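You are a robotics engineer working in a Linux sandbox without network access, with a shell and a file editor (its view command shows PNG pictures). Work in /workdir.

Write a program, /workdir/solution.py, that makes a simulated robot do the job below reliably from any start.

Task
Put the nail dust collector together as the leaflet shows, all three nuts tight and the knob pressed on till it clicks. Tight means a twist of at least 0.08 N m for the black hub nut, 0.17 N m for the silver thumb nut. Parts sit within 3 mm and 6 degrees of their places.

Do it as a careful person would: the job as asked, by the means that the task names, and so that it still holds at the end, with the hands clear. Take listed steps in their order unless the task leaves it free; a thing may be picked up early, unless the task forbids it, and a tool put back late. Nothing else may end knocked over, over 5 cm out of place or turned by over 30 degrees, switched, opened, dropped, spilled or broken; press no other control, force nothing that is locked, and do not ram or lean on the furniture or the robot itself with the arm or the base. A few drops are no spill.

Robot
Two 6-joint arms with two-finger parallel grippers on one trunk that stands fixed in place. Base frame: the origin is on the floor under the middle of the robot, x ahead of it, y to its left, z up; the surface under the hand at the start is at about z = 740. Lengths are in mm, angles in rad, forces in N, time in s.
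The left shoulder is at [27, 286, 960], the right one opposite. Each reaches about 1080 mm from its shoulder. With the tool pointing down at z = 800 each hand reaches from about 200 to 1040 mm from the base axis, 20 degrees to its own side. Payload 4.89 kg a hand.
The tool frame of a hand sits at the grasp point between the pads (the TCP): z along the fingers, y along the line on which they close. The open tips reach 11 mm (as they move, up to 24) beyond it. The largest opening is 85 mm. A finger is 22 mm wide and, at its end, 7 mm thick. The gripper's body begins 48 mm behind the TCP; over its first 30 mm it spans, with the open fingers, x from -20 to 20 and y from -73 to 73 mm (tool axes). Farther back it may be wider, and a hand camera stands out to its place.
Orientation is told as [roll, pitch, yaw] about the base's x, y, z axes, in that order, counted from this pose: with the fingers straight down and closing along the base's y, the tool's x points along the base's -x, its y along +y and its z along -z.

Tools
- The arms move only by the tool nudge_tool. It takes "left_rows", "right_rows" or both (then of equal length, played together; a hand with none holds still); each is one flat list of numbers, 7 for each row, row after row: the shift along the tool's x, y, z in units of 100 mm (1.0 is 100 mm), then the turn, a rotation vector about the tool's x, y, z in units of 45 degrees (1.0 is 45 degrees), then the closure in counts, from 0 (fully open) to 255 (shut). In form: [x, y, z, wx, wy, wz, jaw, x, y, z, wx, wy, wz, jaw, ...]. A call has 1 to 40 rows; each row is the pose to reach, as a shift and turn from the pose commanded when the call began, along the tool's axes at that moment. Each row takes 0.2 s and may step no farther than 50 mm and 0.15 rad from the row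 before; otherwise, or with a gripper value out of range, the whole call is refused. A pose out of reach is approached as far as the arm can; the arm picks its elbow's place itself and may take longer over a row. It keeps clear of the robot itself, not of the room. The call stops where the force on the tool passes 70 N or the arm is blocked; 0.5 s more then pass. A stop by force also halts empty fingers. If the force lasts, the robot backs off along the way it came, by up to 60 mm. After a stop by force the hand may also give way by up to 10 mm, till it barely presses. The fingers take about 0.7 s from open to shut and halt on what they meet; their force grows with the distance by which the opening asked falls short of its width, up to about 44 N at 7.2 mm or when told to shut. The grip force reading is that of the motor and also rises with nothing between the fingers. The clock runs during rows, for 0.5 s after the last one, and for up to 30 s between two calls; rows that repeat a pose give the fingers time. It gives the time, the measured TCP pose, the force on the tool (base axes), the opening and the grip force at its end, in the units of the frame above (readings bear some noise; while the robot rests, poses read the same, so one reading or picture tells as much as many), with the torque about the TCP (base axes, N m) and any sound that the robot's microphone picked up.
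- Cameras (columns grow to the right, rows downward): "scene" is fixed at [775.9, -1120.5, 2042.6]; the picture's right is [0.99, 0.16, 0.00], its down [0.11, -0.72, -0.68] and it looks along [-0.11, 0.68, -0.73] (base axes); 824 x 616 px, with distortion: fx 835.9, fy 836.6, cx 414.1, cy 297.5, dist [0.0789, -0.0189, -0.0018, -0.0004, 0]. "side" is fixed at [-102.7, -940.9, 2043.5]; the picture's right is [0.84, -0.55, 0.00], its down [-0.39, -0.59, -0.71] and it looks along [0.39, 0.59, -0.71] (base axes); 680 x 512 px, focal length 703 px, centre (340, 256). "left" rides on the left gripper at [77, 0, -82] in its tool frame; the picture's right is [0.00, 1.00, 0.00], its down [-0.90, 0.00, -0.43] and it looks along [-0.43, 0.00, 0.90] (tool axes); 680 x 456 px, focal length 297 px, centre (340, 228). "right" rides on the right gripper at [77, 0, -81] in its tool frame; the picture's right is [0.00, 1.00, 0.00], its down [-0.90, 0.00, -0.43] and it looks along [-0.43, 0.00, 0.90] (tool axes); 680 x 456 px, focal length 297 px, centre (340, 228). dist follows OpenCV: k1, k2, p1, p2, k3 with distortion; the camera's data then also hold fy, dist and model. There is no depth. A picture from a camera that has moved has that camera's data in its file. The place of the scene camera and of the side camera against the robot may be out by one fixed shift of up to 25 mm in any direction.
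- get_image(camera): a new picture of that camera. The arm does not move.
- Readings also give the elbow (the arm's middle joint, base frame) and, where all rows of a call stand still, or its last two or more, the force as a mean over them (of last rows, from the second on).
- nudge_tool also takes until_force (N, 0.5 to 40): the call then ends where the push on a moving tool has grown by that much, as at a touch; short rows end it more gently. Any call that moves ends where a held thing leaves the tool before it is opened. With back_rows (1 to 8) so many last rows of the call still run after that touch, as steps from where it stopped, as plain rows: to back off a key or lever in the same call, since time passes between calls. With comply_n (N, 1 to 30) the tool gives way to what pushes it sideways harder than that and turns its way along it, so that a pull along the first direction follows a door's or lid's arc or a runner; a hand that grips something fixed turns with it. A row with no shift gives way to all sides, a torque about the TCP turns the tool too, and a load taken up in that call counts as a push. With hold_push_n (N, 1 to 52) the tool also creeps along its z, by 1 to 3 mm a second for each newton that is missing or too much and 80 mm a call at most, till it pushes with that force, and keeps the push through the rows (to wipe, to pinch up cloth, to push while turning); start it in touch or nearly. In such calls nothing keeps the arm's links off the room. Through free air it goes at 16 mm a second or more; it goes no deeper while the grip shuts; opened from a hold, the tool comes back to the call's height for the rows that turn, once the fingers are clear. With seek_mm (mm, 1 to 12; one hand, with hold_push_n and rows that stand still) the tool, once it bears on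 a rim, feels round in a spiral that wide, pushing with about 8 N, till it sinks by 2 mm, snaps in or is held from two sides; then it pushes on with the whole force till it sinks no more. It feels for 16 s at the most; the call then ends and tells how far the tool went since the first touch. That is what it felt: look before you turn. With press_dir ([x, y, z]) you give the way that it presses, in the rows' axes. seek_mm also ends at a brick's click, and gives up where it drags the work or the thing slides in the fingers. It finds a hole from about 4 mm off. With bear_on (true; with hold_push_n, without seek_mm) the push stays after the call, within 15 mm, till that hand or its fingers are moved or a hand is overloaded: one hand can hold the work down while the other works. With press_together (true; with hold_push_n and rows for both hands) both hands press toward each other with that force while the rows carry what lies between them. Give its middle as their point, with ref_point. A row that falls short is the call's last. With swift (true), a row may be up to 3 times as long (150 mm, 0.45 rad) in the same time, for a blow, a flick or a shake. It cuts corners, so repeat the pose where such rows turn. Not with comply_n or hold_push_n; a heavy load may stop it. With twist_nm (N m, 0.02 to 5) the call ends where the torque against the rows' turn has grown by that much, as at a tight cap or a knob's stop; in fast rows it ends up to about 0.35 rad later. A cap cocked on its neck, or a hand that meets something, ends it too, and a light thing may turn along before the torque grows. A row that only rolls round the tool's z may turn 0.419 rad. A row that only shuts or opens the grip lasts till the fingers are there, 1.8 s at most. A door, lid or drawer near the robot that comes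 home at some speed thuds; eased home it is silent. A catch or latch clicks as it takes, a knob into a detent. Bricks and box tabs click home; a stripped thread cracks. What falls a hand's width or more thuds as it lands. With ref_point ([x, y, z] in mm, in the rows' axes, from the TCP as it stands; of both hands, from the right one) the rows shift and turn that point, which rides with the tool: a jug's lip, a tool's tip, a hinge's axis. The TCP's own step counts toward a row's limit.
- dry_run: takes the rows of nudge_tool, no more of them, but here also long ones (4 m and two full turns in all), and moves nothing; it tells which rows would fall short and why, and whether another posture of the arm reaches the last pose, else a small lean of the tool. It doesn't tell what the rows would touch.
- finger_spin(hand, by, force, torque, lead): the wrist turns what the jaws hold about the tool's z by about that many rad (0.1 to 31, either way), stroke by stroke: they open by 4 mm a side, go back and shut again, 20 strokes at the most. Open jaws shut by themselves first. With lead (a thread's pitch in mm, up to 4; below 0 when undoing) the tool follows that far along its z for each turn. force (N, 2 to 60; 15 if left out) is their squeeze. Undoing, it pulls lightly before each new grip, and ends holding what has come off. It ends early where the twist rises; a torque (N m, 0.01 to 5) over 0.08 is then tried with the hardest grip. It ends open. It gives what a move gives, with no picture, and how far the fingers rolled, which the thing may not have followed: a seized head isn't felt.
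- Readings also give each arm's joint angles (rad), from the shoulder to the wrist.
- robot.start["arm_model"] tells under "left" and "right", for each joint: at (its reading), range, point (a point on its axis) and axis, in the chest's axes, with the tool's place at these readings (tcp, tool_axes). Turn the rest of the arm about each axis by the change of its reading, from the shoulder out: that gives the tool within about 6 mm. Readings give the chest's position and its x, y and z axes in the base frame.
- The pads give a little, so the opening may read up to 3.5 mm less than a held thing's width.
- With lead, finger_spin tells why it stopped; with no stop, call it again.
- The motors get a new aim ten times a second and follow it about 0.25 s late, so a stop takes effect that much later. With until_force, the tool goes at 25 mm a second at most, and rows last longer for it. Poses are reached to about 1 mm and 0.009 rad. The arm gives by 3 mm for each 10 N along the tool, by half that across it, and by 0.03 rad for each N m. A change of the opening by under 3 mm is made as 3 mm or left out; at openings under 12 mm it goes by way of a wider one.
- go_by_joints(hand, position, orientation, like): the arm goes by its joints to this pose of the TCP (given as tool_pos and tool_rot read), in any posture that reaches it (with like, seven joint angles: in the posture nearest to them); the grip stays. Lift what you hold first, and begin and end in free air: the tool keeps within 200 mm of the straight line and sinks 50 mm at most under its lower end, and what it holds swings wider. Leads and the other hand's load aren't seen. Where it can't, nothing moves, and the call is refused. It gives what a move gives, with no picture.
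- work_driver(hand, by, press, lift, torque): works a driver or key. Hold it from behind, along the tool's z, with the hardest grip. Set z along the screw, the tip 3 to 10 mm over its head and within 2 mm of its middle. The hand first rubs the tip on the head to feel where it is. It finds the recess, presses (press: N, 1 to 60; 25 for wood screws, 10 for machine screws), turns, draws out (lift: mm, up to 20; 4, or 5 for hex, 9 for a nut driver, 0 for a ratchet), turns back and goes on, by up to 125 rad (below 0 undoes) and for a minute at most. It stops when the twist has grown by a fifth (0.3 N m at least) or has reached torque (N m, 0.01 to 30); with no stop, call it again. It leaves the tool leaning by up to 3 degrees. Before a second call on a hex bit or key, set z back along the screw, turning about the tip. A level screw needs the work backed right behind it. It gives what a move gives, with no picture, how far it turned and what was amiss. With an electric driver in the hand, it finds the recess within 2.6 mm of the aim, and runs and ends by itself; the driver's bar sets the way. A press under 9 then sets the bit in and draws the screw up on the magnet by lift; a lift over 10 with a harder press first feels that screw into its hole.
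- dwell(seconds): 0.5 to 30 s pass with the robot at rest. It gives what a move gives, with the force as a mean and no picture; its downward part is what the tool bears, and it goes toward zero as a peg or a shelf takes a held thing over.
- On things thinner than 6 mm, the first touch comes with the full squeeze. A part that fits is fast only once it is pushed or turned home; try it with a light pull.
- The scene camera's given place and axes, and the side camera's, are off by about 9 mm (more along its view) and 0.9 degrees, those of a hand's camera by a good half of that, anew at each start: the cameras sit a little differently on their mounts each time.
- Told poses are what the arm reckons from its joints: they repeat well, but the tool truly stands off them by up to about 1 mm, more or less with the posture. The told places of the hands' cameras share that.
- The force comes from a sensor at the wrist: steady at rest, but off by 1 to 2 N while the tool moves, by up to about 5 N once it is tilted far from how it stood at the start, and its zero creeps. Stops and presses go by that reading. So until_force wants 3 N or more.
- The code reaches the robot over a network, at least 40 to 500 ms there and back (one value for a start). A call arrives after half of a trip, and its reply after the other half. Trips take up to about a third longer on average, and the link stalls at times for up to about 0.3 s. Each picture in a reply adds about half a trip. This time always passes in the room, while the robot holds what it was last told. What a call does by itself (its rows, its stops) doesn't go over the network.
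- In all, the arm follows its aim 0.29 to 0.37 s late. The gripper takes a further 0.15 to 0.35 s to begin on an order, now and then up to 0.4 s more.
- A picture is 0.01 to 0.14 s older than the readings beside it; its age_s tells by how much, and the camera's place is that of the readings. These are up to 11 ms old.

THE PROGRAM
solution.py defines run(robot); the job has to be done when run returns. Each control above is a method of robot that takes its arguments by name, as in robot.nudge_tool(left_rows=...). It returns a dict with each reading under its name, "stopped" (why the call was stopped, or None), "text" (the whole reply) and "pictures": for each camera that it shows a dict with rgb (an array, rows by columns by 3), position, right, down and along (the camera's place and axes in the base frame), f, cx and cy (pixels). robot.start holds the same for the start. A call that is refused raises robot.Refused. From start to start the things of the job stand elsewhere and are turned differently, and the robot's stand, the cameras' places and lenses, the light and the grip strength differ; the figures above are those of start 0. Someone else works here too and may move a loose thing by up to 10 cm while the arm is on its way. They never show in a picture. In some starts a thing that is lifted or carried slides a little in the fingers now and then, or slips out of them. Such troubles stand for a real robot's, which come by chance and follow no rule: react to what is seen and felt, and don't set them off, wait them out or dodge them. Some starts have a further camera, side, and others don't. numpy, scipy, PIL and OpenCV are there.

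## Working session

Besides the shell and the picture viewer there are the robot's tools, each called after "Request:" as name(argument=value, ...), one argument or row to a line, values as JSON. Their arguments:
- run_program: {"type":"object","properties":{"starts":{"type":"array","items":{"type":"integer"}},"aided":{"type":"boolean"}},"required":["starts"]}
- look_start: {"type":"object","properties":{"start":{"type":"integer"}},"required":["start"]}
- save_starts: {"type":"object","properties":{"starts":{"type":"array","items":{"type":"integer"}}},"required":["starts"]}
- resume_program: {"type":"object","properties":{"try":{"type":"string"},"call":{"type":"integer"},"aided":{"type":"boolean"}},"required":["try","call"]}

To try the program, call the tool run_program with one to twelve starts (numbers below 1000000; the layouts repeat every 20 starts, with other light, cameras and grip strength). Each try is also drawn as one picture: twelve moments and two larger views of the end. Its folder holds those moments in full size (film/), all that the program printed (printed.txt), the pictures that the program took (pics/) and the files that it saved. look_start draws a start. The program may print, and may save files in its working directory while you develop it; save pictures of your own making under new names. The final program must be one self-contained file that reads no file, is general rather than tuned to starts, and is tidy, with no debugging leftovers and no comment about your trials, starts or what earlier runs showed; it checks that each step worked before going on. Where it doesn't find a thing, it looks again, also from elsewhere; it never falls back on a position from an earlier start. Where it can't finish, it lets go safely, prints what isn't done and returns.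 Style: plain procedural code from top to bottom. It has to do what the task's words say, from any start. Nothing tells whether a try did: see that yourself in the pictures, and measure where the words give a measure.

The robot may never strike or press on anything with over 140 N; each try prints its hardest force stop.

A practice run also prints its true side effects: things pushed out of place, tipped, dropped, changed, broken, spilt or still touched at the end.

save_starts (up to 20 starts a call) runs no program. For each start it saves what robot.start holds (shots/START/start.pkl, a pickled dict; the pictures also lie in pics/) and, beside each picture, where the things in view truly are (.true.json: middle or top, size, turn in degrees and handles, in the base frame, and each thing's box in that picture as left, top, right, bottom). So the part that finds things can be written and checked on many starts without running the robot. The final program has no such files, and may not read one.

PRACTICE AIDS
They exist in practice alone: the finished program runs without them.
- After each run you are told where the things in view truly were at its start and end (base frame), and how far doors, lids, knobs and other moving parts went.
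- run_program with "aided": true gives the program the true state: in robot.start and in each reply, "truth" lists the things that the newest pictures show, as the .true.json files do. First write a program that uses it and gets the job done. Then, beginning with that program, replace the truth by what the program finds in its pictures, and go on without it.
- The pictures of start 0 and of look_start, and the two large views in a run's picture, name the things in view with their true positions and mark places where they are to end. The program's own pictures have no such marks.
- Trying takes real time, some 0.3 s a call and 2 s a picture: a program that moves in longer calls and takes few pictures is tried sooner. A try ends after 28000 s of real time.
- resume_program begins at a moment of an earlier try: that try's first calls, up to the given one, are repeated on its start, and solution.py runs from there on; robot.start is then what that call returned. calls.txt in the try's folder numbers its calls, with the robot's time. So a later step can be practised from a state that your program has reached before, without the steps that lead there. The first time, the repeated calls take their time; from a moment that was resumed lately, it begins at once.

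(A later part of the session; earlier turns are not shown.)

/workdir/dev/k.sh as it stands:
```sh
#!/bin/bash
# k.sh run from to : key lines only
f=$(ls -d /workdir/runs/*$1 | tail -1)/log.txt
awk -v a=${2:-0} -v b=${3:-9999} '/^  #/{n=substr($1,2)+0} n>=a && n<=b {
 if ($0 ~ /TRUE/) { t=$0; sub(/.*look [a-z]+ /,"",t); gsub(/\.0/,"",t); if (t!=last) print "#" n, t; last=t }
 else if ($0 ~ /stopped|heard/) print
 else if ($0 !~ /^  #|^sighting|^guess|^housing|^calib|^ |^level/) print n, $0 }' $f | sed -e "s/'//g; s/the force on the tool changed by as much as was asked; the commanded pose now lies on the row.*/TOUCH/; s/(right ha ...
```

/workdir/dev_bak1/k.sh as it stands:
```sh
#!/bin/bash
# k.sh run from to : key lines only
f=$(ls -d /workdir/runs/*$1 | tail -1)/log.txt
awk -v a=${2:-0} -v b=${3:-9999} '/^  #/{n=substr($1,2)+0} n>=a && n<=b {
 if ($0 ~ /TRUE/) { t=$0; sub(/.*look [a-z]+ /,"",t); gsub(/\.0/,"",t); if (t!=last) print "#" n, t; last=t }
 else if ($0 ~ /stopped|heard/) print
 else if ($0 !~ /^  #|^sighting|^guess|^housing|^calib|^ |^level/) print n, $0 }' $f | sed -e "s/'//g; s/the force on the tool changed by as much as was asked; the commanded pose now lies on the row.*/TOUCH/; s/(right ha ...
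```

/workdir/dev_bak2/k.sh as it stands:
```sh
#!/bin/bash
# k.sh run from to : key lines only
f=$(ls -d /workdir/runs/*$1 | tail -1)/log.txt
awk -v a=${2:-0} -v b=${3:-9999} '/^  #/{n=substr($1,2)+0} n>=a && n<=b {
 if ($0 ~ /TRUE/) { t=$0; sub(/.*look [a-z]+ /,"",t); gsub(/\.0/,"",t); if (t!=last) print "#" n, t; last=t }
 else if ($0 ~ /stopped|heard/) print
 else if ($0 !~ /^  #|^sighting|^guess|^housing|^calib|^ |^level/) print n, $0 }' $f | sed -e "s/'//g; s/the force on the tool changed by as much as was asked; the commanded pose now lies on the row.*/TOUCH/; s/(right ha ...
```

Request:
run_program(
  starts=[120,123],
)

```text
start 120: the program ran to its end; ended at 722 s after 342 calls; force stops 0; side effects: none; picture: runs/014_start120/film.png
truly, at the start (base frame, mm): collector housing middle [646.0, 42.0, 784.0], turned -84.0 degrees; fan motor middle [527.0, -129.0, 768.0], turned -153.0 degrees; fan wheel middle [650.0, -150.0, 756.0], turned -90.0 degrees; pleated filter middle [722.0, 328.0, 758.0], turned -92.0 degrees; grille middle [566.0, 333.0, 757.0], turned -92.0 degrees; wrist pad middle [733.0, -165.0, 764.0], turned -90.0 degrees; black hub nut middle [528.0, -233.0, 754.0], turned 29.0 degrees; silver thumb nut middle [617.0, -274.0, 755.0], turned 148.0 degrees; silver thumb nut middle [653.0, -354.0, 747.0], turned 109.0 degrees; speed knob middle [561.0, -282.0, 756.0], turned -86.0 degrees; parts board middle [644.0, 331.0, 744.0], turned -92.0 degrees; parts board middle [630.0, -185.0, 744.0], turned -90.0 degrees; dust collector leaflet middle [924.0, 179.0, 873.0], turned -91.0 degrees; purple towel middle [668.0, 564.0, 763.0], its own corners [[590.0, 628.0, 743.0], [662.0, 511.0, 742.0], [779.0,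 507.0, 743.0], [634.0, 646.0, 751.0]], 25% lying open
truly, at the end (base frame, mm): collector housing middle [646.0, 42.0, 784.0], turned -84.0 degrees; fan motor middle [673.0, 44.0, 768.0], turned -175.0 degrees; fan wheel middle [672.0, 44.0, 770.0], turned -150.0 degrees; pleated filter middle [673.0, 45.0, 804.0], turned -84.0 degrees; grille middle [673.0, 45.0, 823.0], turned -84.0 degrees; wrist pad middle [573.0, 58.0, 803.0], turned 96.0 degrees; black hub nut middle [673.0, 44.0, 785.0], turned 40.0 degrees; silver thumb nut middle [665.0, 122.0, 824.0], turned 136.0 degrees; silver thumb nut middle [681.0, -33.0, 824.0], turned 93.0 degrees; speed knob middle [583.0, -31.0, 803.0], turned -80.0 degrees; purple towel middle [668.0, 564.0, 763.0], its own corners [[590.0, 628.0, 743.0], [662.0, 511.0, 742.0], [779.0, 507.0, 743.0], [634.0, 646.0, 751.0]], 25% lying open; parts board middle [644.0, 331.0, 744.0], turned -92.0 degrees; parts board middle [630.0, -185.0, 744.0], turned -90.0 degrees
motor: fitted
fan: fitted
hub nut: fitted
filter: fitted
grille: fitted
thumb nut: fitted
thumb nut: fitted
knob: fitted
pad: fitted
The dust collector is put together.

start 123: the program ran to its end; ended at 836 s after 371 calls; force stops 0; side effects: none; picture: runs/014_start123/film.png
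truly, at the start (base frame, mm): collector housing middle [670.0, -4.0, 784.0], turned 4.0 degrees; fan motor middle [597.0, -184.0, 768.0], turned 101.0 degrees; fan wheel middle [700.0, -200.0, 756.0], turned -90.0 degrees; pleated filter middle [787.0, 269.0, 758.0], turned -89.0 degrees; grille middle [623.0, 286.0, 757.0], turned -100.0 degrees; wrist pad middle [783.0, -215.0, 764.0], turned -90.0 degrees; black hub nut middle [595.0, -240.0, 754.0], turned 90.0 degrees; silver thumb nut middle [660.0, -327.0, 755.0], turned -141.0 degrees; silver thumb nut middle [697.0, -387.0, 747.0], turned -138.0 degrees; speed knob middle [582.0, -285.0, 756.0], turned 96.0 degrees; parts board middle [680.0, -235.0, 744.0], turned -90.0 degrees; parts board middle [709.0, 268.0, 744.0], turned -89.0 degrees
truly, at the end (base frame, mm): collector housing middle [671.0, -4.0, 784.0], turned 3.0 degrees; fan motor middle [669.0, 23.0, 768.0], turned 92.0 degrees; fan wheel middle [669.0, 23.0, 770.0], turned -21.0 degrees; pleated filter middle [669.0, 23.0, 804.0], turned -177.0 degrees; grille middle [669.0, 23.0, 823.0], turned -177.0 degrees; wrist pad middle [652.0, -75.0, 803.0], turned 3.0 degrees; black hub nut middle [669.0, 23.0, 785.0], turned 98.0 degrees; silver thumb nut middle [591.0, 19.0, 824.0], turned 154.0 degrees; silver thumb nut middle [747.0, 28.0, 824.0], turned 159.0 degrees; speed knob middle [741.0, -70.0, 803.0], turned 25.0 degrees; purple towel middle [718.0, 514.0, 763.0], its own corners [[640.0, 578.0, 743.0], [712.0, 461.0, 742.0], [829.0, 457.0, 743.0], [683.0, 596.0, 751.0]], 25% lying open; parts board middle [709.0, 268.0, 744.0], turned -89.0 degrees; parts board middle [680.0, -235.0, 744.0], turned -90.0 degrees
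motor: it slipped out of the fingers
motor: fitted
fan: fitted
hub nut: fitted
filter: fitted
grille: fitted
thumb nut: fitted
thumb nut: it slipped out of the fingers
thumb nut: fitted
knob: fitted
pad: fitted
The dust collector is put together.
```

```bash
cd /workdir; cp solution.py dev/safe_014.py; ls runs/014_start123 runs/014_start123/film | head -30
```

```text
runs/014_start123:
calls.txt
film
film.png
pics
printed.txt
solution.py

runs/014_start123/film:
00_0s.png
01_28s.png
02_71s.png
03_95s.png
04_143s.png
05_183s.png
06_273s.png
07_342s.png
08_477s.png
09_597s.png
10_779s.png
11_836s.png
```

View /workdir/runs/014_start123/film.png

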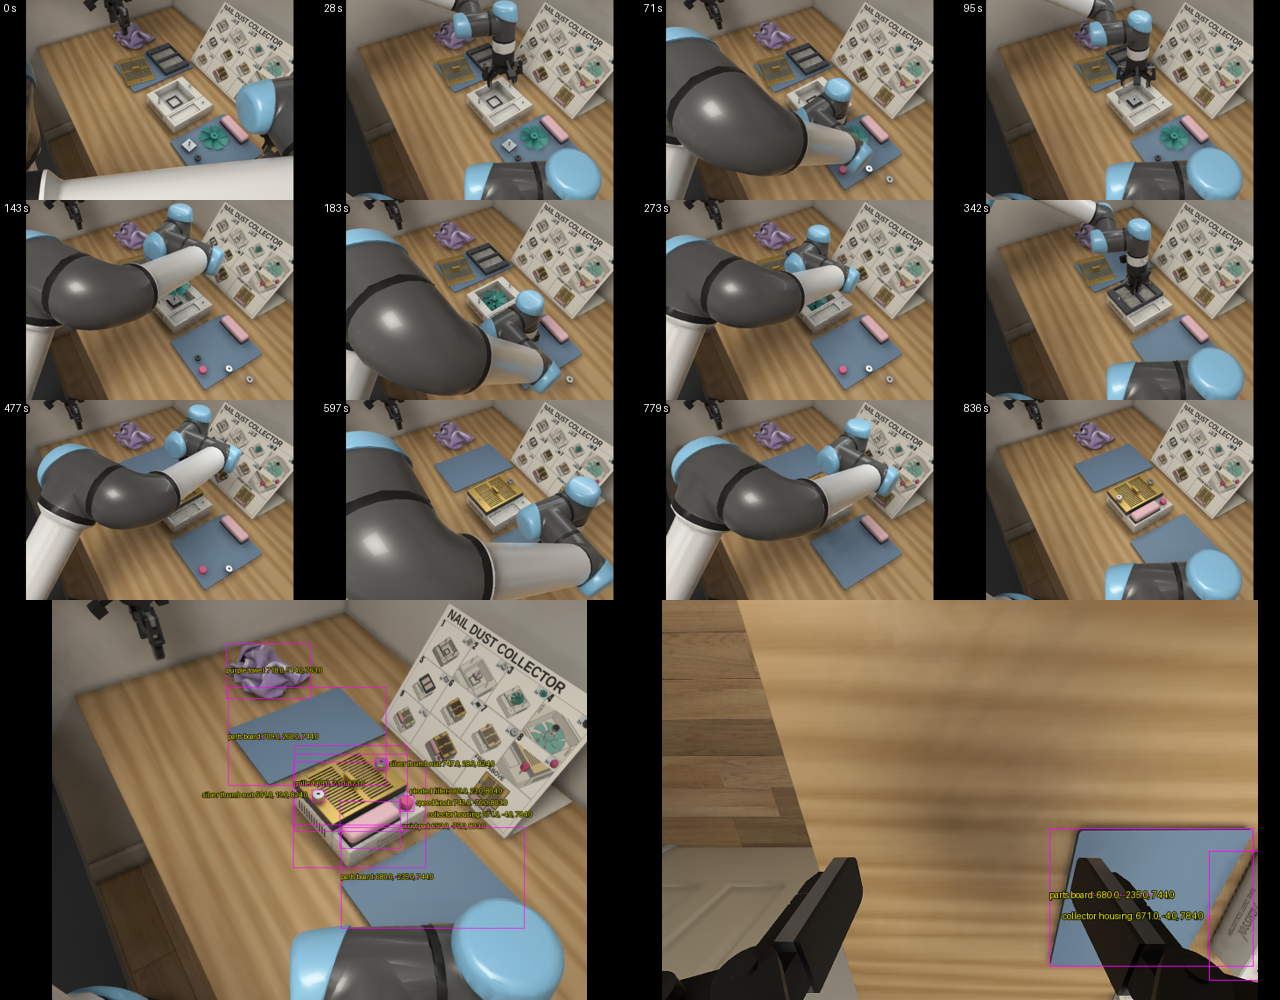

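```bash
cd /workdir; f() { bash dev/k.sh $1 $2 $3 135 | grep -v "hunt credit\|^[0-9]* taken\|Traceback\|Timeout\|^[0-9]* $" | sed 's/ stopped in row [0-9]* : TOUCH/ TOUCH/'; }; echo 1023; f start1023 212 316; echo 1032; f start1032 283 332; echo 1026; f start1026 226 300
```

```text
1023
212 PRINT hub nut: it slipped out of the fingers
#217 TRUE [649,-49,800] yaw 99 tilt 0
221 first fit [668.65 23.89 786.91] yaw 3.6 tilt 2.1 0.10
225 three views [648.12 -49.35 795.06] yaw -135.4 tilt 3.0 0.85
229 five views [648.2 -49.26 794.64] yaw 89.9 tilt 2.8 0.81
229 grip: blocked 0.0 (min 0.0) gap 35.0 final True in-hand pitch 0.00 [648.78 -49.33 823.33] yaw -0.1 tilt 180.0 0.00
#233 TRUE [649,-49,801] yaw 99 tilt 0
235 DROP 4 of 4
237 PRINT hub nut: it slipped out of the fingers
#243 TRUE [712,74,759] yaw 165 tilt 90
247 first fit [669.39 25.17 847.92] yaw 90.1 tilt 7.6 0.13
251 three views [734.31 185.28 759.53] yaw -93.5 tilt 87.8 0.31
255 five views [710.13 192.37 761.22] yaw 89.8 tilt 77.4 0.33
255 again [709.78 194.01 763.17] yaw 89.8 tilt 77.5 0.29
274 first fit [668.19 23.13 786.86] yaw 3.7 tilt 5.2 0.11
278 three views [749.39 -171.06 765.34] yaw 90.0 tilt 74.5 0.36
282 five views [774.77 -168.8 760.68] yaw 84.4 tilt 92.9 0.36
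282 again [776.48 -165.72 753.68] yaw 86.2 tilt 92.0 0.44
312 first fit [667.9 21.32 786.27] yaw 4.2 tilt 11.2 0.13
316 three views [756.17 -170.11 759.97] yaw 89.8 tilt 72.7 0.39
316 PRINT real 1739 cpu 119
1032
283 PRINT hub nut: it slipped out of the fingers
#288 TRUE [660,-173,754] yaw -178 tilt 0
292 first fit [659.76 -172.73 748.87] yaw -0.0 tilt 2.2 0.84
296 three views [659.4 -172.48 749.53] yaw 0.0 tilt 2.8 0.85
296 grip: blocked 0.0 (min 0.0) gap 35.0 final True in-hand pitch 0.00 [659.96 -172.36 777.] yaw 0.0 tilt 180.0 0.00
#300 TRUE [660,-173,755] yaw -178 tilt 0
302 DROP 9 of 9
304 PRINT hub nut: it slipped out of the fingers
#310 TRUE [703,9,773] yaw -39 tilt 125
314 first fit [662.67 46.26 847.26] yaw -0.2 tilt 13.6 0.15
318 three views [694.48 8.74 780.65] yaw 22.4 tilt 65.4 0.49
322 five views [705.38 2.96 772.31] yaw -112.7 tilt 60.2 0.41
322 again [695.41 -0.14 784.62] yaw -11.8 tilt 136.9 0.37
332 PRINT real 1837 cpu 122
1026
226 PRINT hub nut: it slipped out of the fingers
#231 TRUE [719,-169,751] yaw 87 tilt 90
235 first fit [719.2 -170.96 746.37] yaw -2.4 tilt 24.4 0.48
239 three views [712.26 -169.28 750.98] yaw 128.6 tilt 89.6 0.64
243 five views [711.95 -168.96 751.48] yaw -101.7 tilt 91.1 0.69
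243 grip: blocked 9.0 (min 0.0) gap 26.0 final False in-hand pitch 0.00 [718.43 -169.46 771.] yaw 85.6 tilt 180.0 31.49
#247 TRUE [720,-169,751] yaw 85 tilt 90
 #252 t561.1 r 23r until_force=4 p[538. -148.2 772.3] y0 e[-0.1 -0.2 9.8] F[0.5,0.1,0.2] Mz0.03 g12.8/41.8 TOUCH
#257 TRUE [532,-148,751] yaw 0 tilt 90
261 first fit [535.61 -141.87 750.08] yaw -180.0 tilt 92.1 0.35
261 three views [531.05 -141.76 751.65] yaw 0.2 tilt 89.6 0.73
265 five views [530.85 -141.78 751.79] yaw 28.3 tilt 89.5 0.71
265 grip: blocked 0.0 (min 0.0) gap 35.0 final False in-hand pitch 1.09 [531.31 -159.56 769.17] yaw 91.5 tilt 153.1 3.12
#269 TRUE [531,-148,751] yaw 2 tilt 90
 #274 t614.7 r 25r until_force=4 p[521.9 -179.5 762.3] y-0 e[-0.2 0.5 11.7] F[1.4,-3.1,0.9] Mz-0.52 g21.2/42.2 stopped in row 25 : TOUC
#279 TRUE [507,-177,746] yaw -14 tilt 0
283 first fit [506.35 -178.27 740.53] yaw 0.1 tilt 3.8 0.79
283 three views [506.21 -177.97 740.47] yaw 45.5 tilt 3.2 0.79
283 grip: blocked 0.0 (min 0.0) gap 35.0 final True in-hand pitch 0.00 [506.66 -177.67 768.98] yaw 0.5 tilt 180.0 0.01
#287 TRUE [507,-178,747] yaw -14 tilt 0
289 DROP 2 of 11
 #290 t646.7 r 5r p[603.9 -113.9 873.5] y1 e[0.1 0. -0.] F[0.2,-0.5,-0.7] Mz0.01 g33.2/0.1 heard: thud
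291 PRINT hub nut: it slipped out of the fingers
#296 TRUE [562,-136,746] yaw -23 tilt 0
300 first fit [561.53 -134.35 740.9] yaw 0.0 tilt 8.5 0.77
```

```bash
cd /workdir; f() { bash dev/k.sh $1 $2 $3 135 | grep -v "hunt credit\|^[0-9]* taken\|Traceback\|Timeout\|^[0-9]* $" | sed 's/ stopped in row [0-9]* : TOUCH/ TOUCH/'; }; echo 3030; f start3030 126 290
```

```text
3030
126 DROP 13 of 13
128 PRINT pad: it slipped out of the fingers
#134 TRUE [593,92,811] yaw 89 tilt 71
138 first fit [581.04 93.17 785.24] yaw -90.6 tilt 5.3 0.18
142 three views [601.16 88.69 808.17] yaw 86.6 tilt 17.9 0.47
146 five views [601.81 94.15 804.6] yaw 87.2 tilt 13.0 0.52
146 again [579.21 96.83 803.79] yaw 88.7 tilt 14.7 0.56
146 grip: blocked 0.0 (min 0.0) gap 52.0 final True in-hand pitch 0.00 [590.13 96.19 845.36] yaw 88.7 tilt 165.3 1.55
149 PRINT pad: the fingers shut to 0.0 mm
#154 TRUE [580,92,806] yaw 89 tilt 90
158 first fit [580.5 91.62 789.54] yaw -91.9 tilt 1.9 0.74
158 three views [576.92 89.78 791.06] yaw -91.6 tilt 5.4 0.68
162 five views [581.13 93.88 789.85] yaw -91.2 tilt 7.6 0.77
162 grip: blocked 0.0 (min 0.0) gap 52.0 final True in-hand pitch 0.00 [575.43 93.38 832.45] yaw 88.8 tilt 172.4 1.55
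165 PRINT pad: the fingers shut to 34.4 mm
#170 TRUE [578,92,806] yaw 89 tilt 90
174 first fit [576.56 93.97 790.59] yaw -91.4 tilt 7.0 0.63
174 three views [574.31 91.51 795.47] yaw -91.4 tilt 4.2 0.76
178 five views [574.22 91.62 796.07] yaw -91.2 tilt 5.0 0.69
178 grip: blocked 0.0 (min 0.0) gap 52.0 final True in-hand pitch 0.00 [570.52 91.08 838.89] yaw -91.2 tilt 175.0 1.59
182 PRINT pad: the fingers shut to 34.0 mm
#187 TRUE [579,92,806] yaw 89 tilt 90
191 first fit [579.88 93.4 788.97] yaw -90.6 tilt 2.2 0.76
191 three views [579.66 89.49 790.74] yaw -91.3 tilt 4.5 0.81
195 five views [580.25 92.09 790.69] yaw -91.6 tilt 6.8 0.70
195 grip: blocked 0.0 (min 0.0) gap 52.0 final True in-hand pitch 0.00 [576.45 114.42 832.34] yaw 88.4 tilt 173.2 19.54
198 PRINT pad: the fingers shut to 33.1 mm
#203 TRUE [578,92,806] yaw 89 tilt 90
207 first fit [577.41 92.5 792.29] yaw -91.4 tilt 3.0 0.62
207 three views [574.16 91.72 797.] yaw -91.4 tilt 6.1 0.68
211 five views [573.03 94.06 792.02] yaw -91.5 tilt 15.7 0.65
211 grip: blocked 0.0 (min 0.0) gap 52.0 final True in-hand pitch 0.00 [584.65 94.13 833.4] yaw -91.5 tilt 164.3 1.60
#216 TRUE [580,92,807] yaw 89 tilt 91
 #221 t513.8 l 24r until_force=4 p[442.1 171.6 790.3] y-0 e[0.3 -0.4 17.5] F[0.1,0.0,0.4] Mz-0.01 g36.0/54.9 TOUCH
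#226 TRUE [444,176,759] yaw 180 tilt 90
230 first fit [444.54 174.67 741.91] yaw -1.1 tilt 3.9 0.39
230 three views [444.01 178.24 742.99] yaw -0.3 tilt 13.7 0.50
234 five views [444.08 178.25 743.18] yaw -0.2 tilt 13.3 0.48
234 again [444.09 178.25 743.18] yaw -0.2 tilt 13.3 0.48
238 grip: blocked 0.0 (min 0.0) gap 52.0 final True in-hand pitch 0.00 [443.98 168.35 785.01] yaw -0.2 tilt 166.7 0.00
#242 TRUE [444,172,760] yaw 179 tilt 89
 #247 t583.6 l 24r until_force=4 p[442.5 171.8 788.2] y0 e[0.4 -0.2 14.7] F[0.0,0.0,0.5] Mz-0.01 g35.6/54.9 TOUCH
#252 TRUE [442,169,759] yaw -180 tilt 90
256 first fit [442.46 170.65 743.44] yaw 0.1 tilt 0.8 0.47
256 three views [442.31 176. 756.49] yaw 0.1 tilt 19.0 0.46
260 five views [441.4 186.55 754.89] yaw 0.1 tilt 14.9 0.46
260 again [442.28 172.69 741.62] yaw 0.1 tilt 14.4 0.47
264 grip: blocked 0.0 (min 0.0) gap 52.0 final True in-hand pitch 0.00 [442.24 161.99 783.25] yaw 0.1 tilt 165.6 0.00
#268 TRUE [442,166,760] yaw -180 tilt 88
 #273 t653.9 l 24r until_force=4 p[442.1 156. 787.9] y0 e[0.3 -0. 13.5] F[0.6,-0.7,0.2] Mz-0.01 g35.3/54.9 TOUCH
#278 TRUE [442,154,759] yaw -180 tilt 90
282 first fit [439.97 154.5 748.4] yaw 0.1 tilt 1.7 0.53
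282 three views [442.27 165.1 754.89] yaw -4.1 tilt 47.5 0.45
286 five views [442.17 158.89 739.76] yaw 0.1 tilt 10.1 0.43
286 again [442.36 158.53 741.8] yaw 0.1 tilt 15.8 0.45
286 PRINT real 1800 cpu 179
```

```bash
cd /workdir; ls; ls dev | head -80; wc -l solution.py dev/a_core.py dev/b_find.py dev/c_look.py dev/d_handle.py; diff solution.py dev/safe_014.py && echo same
```

```text
__pycache__
dev
dev_bak1
dev_bak2
pics
runs
shots
solution.py
start0
G.pkl
a_core.py
b_find.py
ba.py
ba2.py
build.sh
c_look.py
cases.pkl
cases.py
chk.py
d_handle.py
exp1.py
exp2.py
exp3.py
final.sh
fing.py
geo.py
geo2.py
k.sh
left0.pkl
lib0.py
m1.png
m2.png
m3.png
mont.py
names.py
o1.py
off.py
old1
pl.sh
reach.py
safe_014.py
sc0.png
sc10.png
summ.py
t1.py
t10.py
t11.py
t12.py
t13.py
t14.py
t15.py
t16.py
t17.py
t18.py
t19.py
t2.py
t20.py
t21.py
t22.py
t23.py
t24.py
t25.py
t26.py
t27.py
t28.py
t29.py
t3.py
t30.py
t31.py
t4.py
t5.py
t6.py
t7.py
t8.py
t9.py
v.py
x0.npy
z_log.py
zz_drop.py
  1645 solution.py
   628 dev/a_core.py
   286 dev/b_find.py
   210 dev/c_look.py
   540 dev/d_handle.py
  3309 total
same
```

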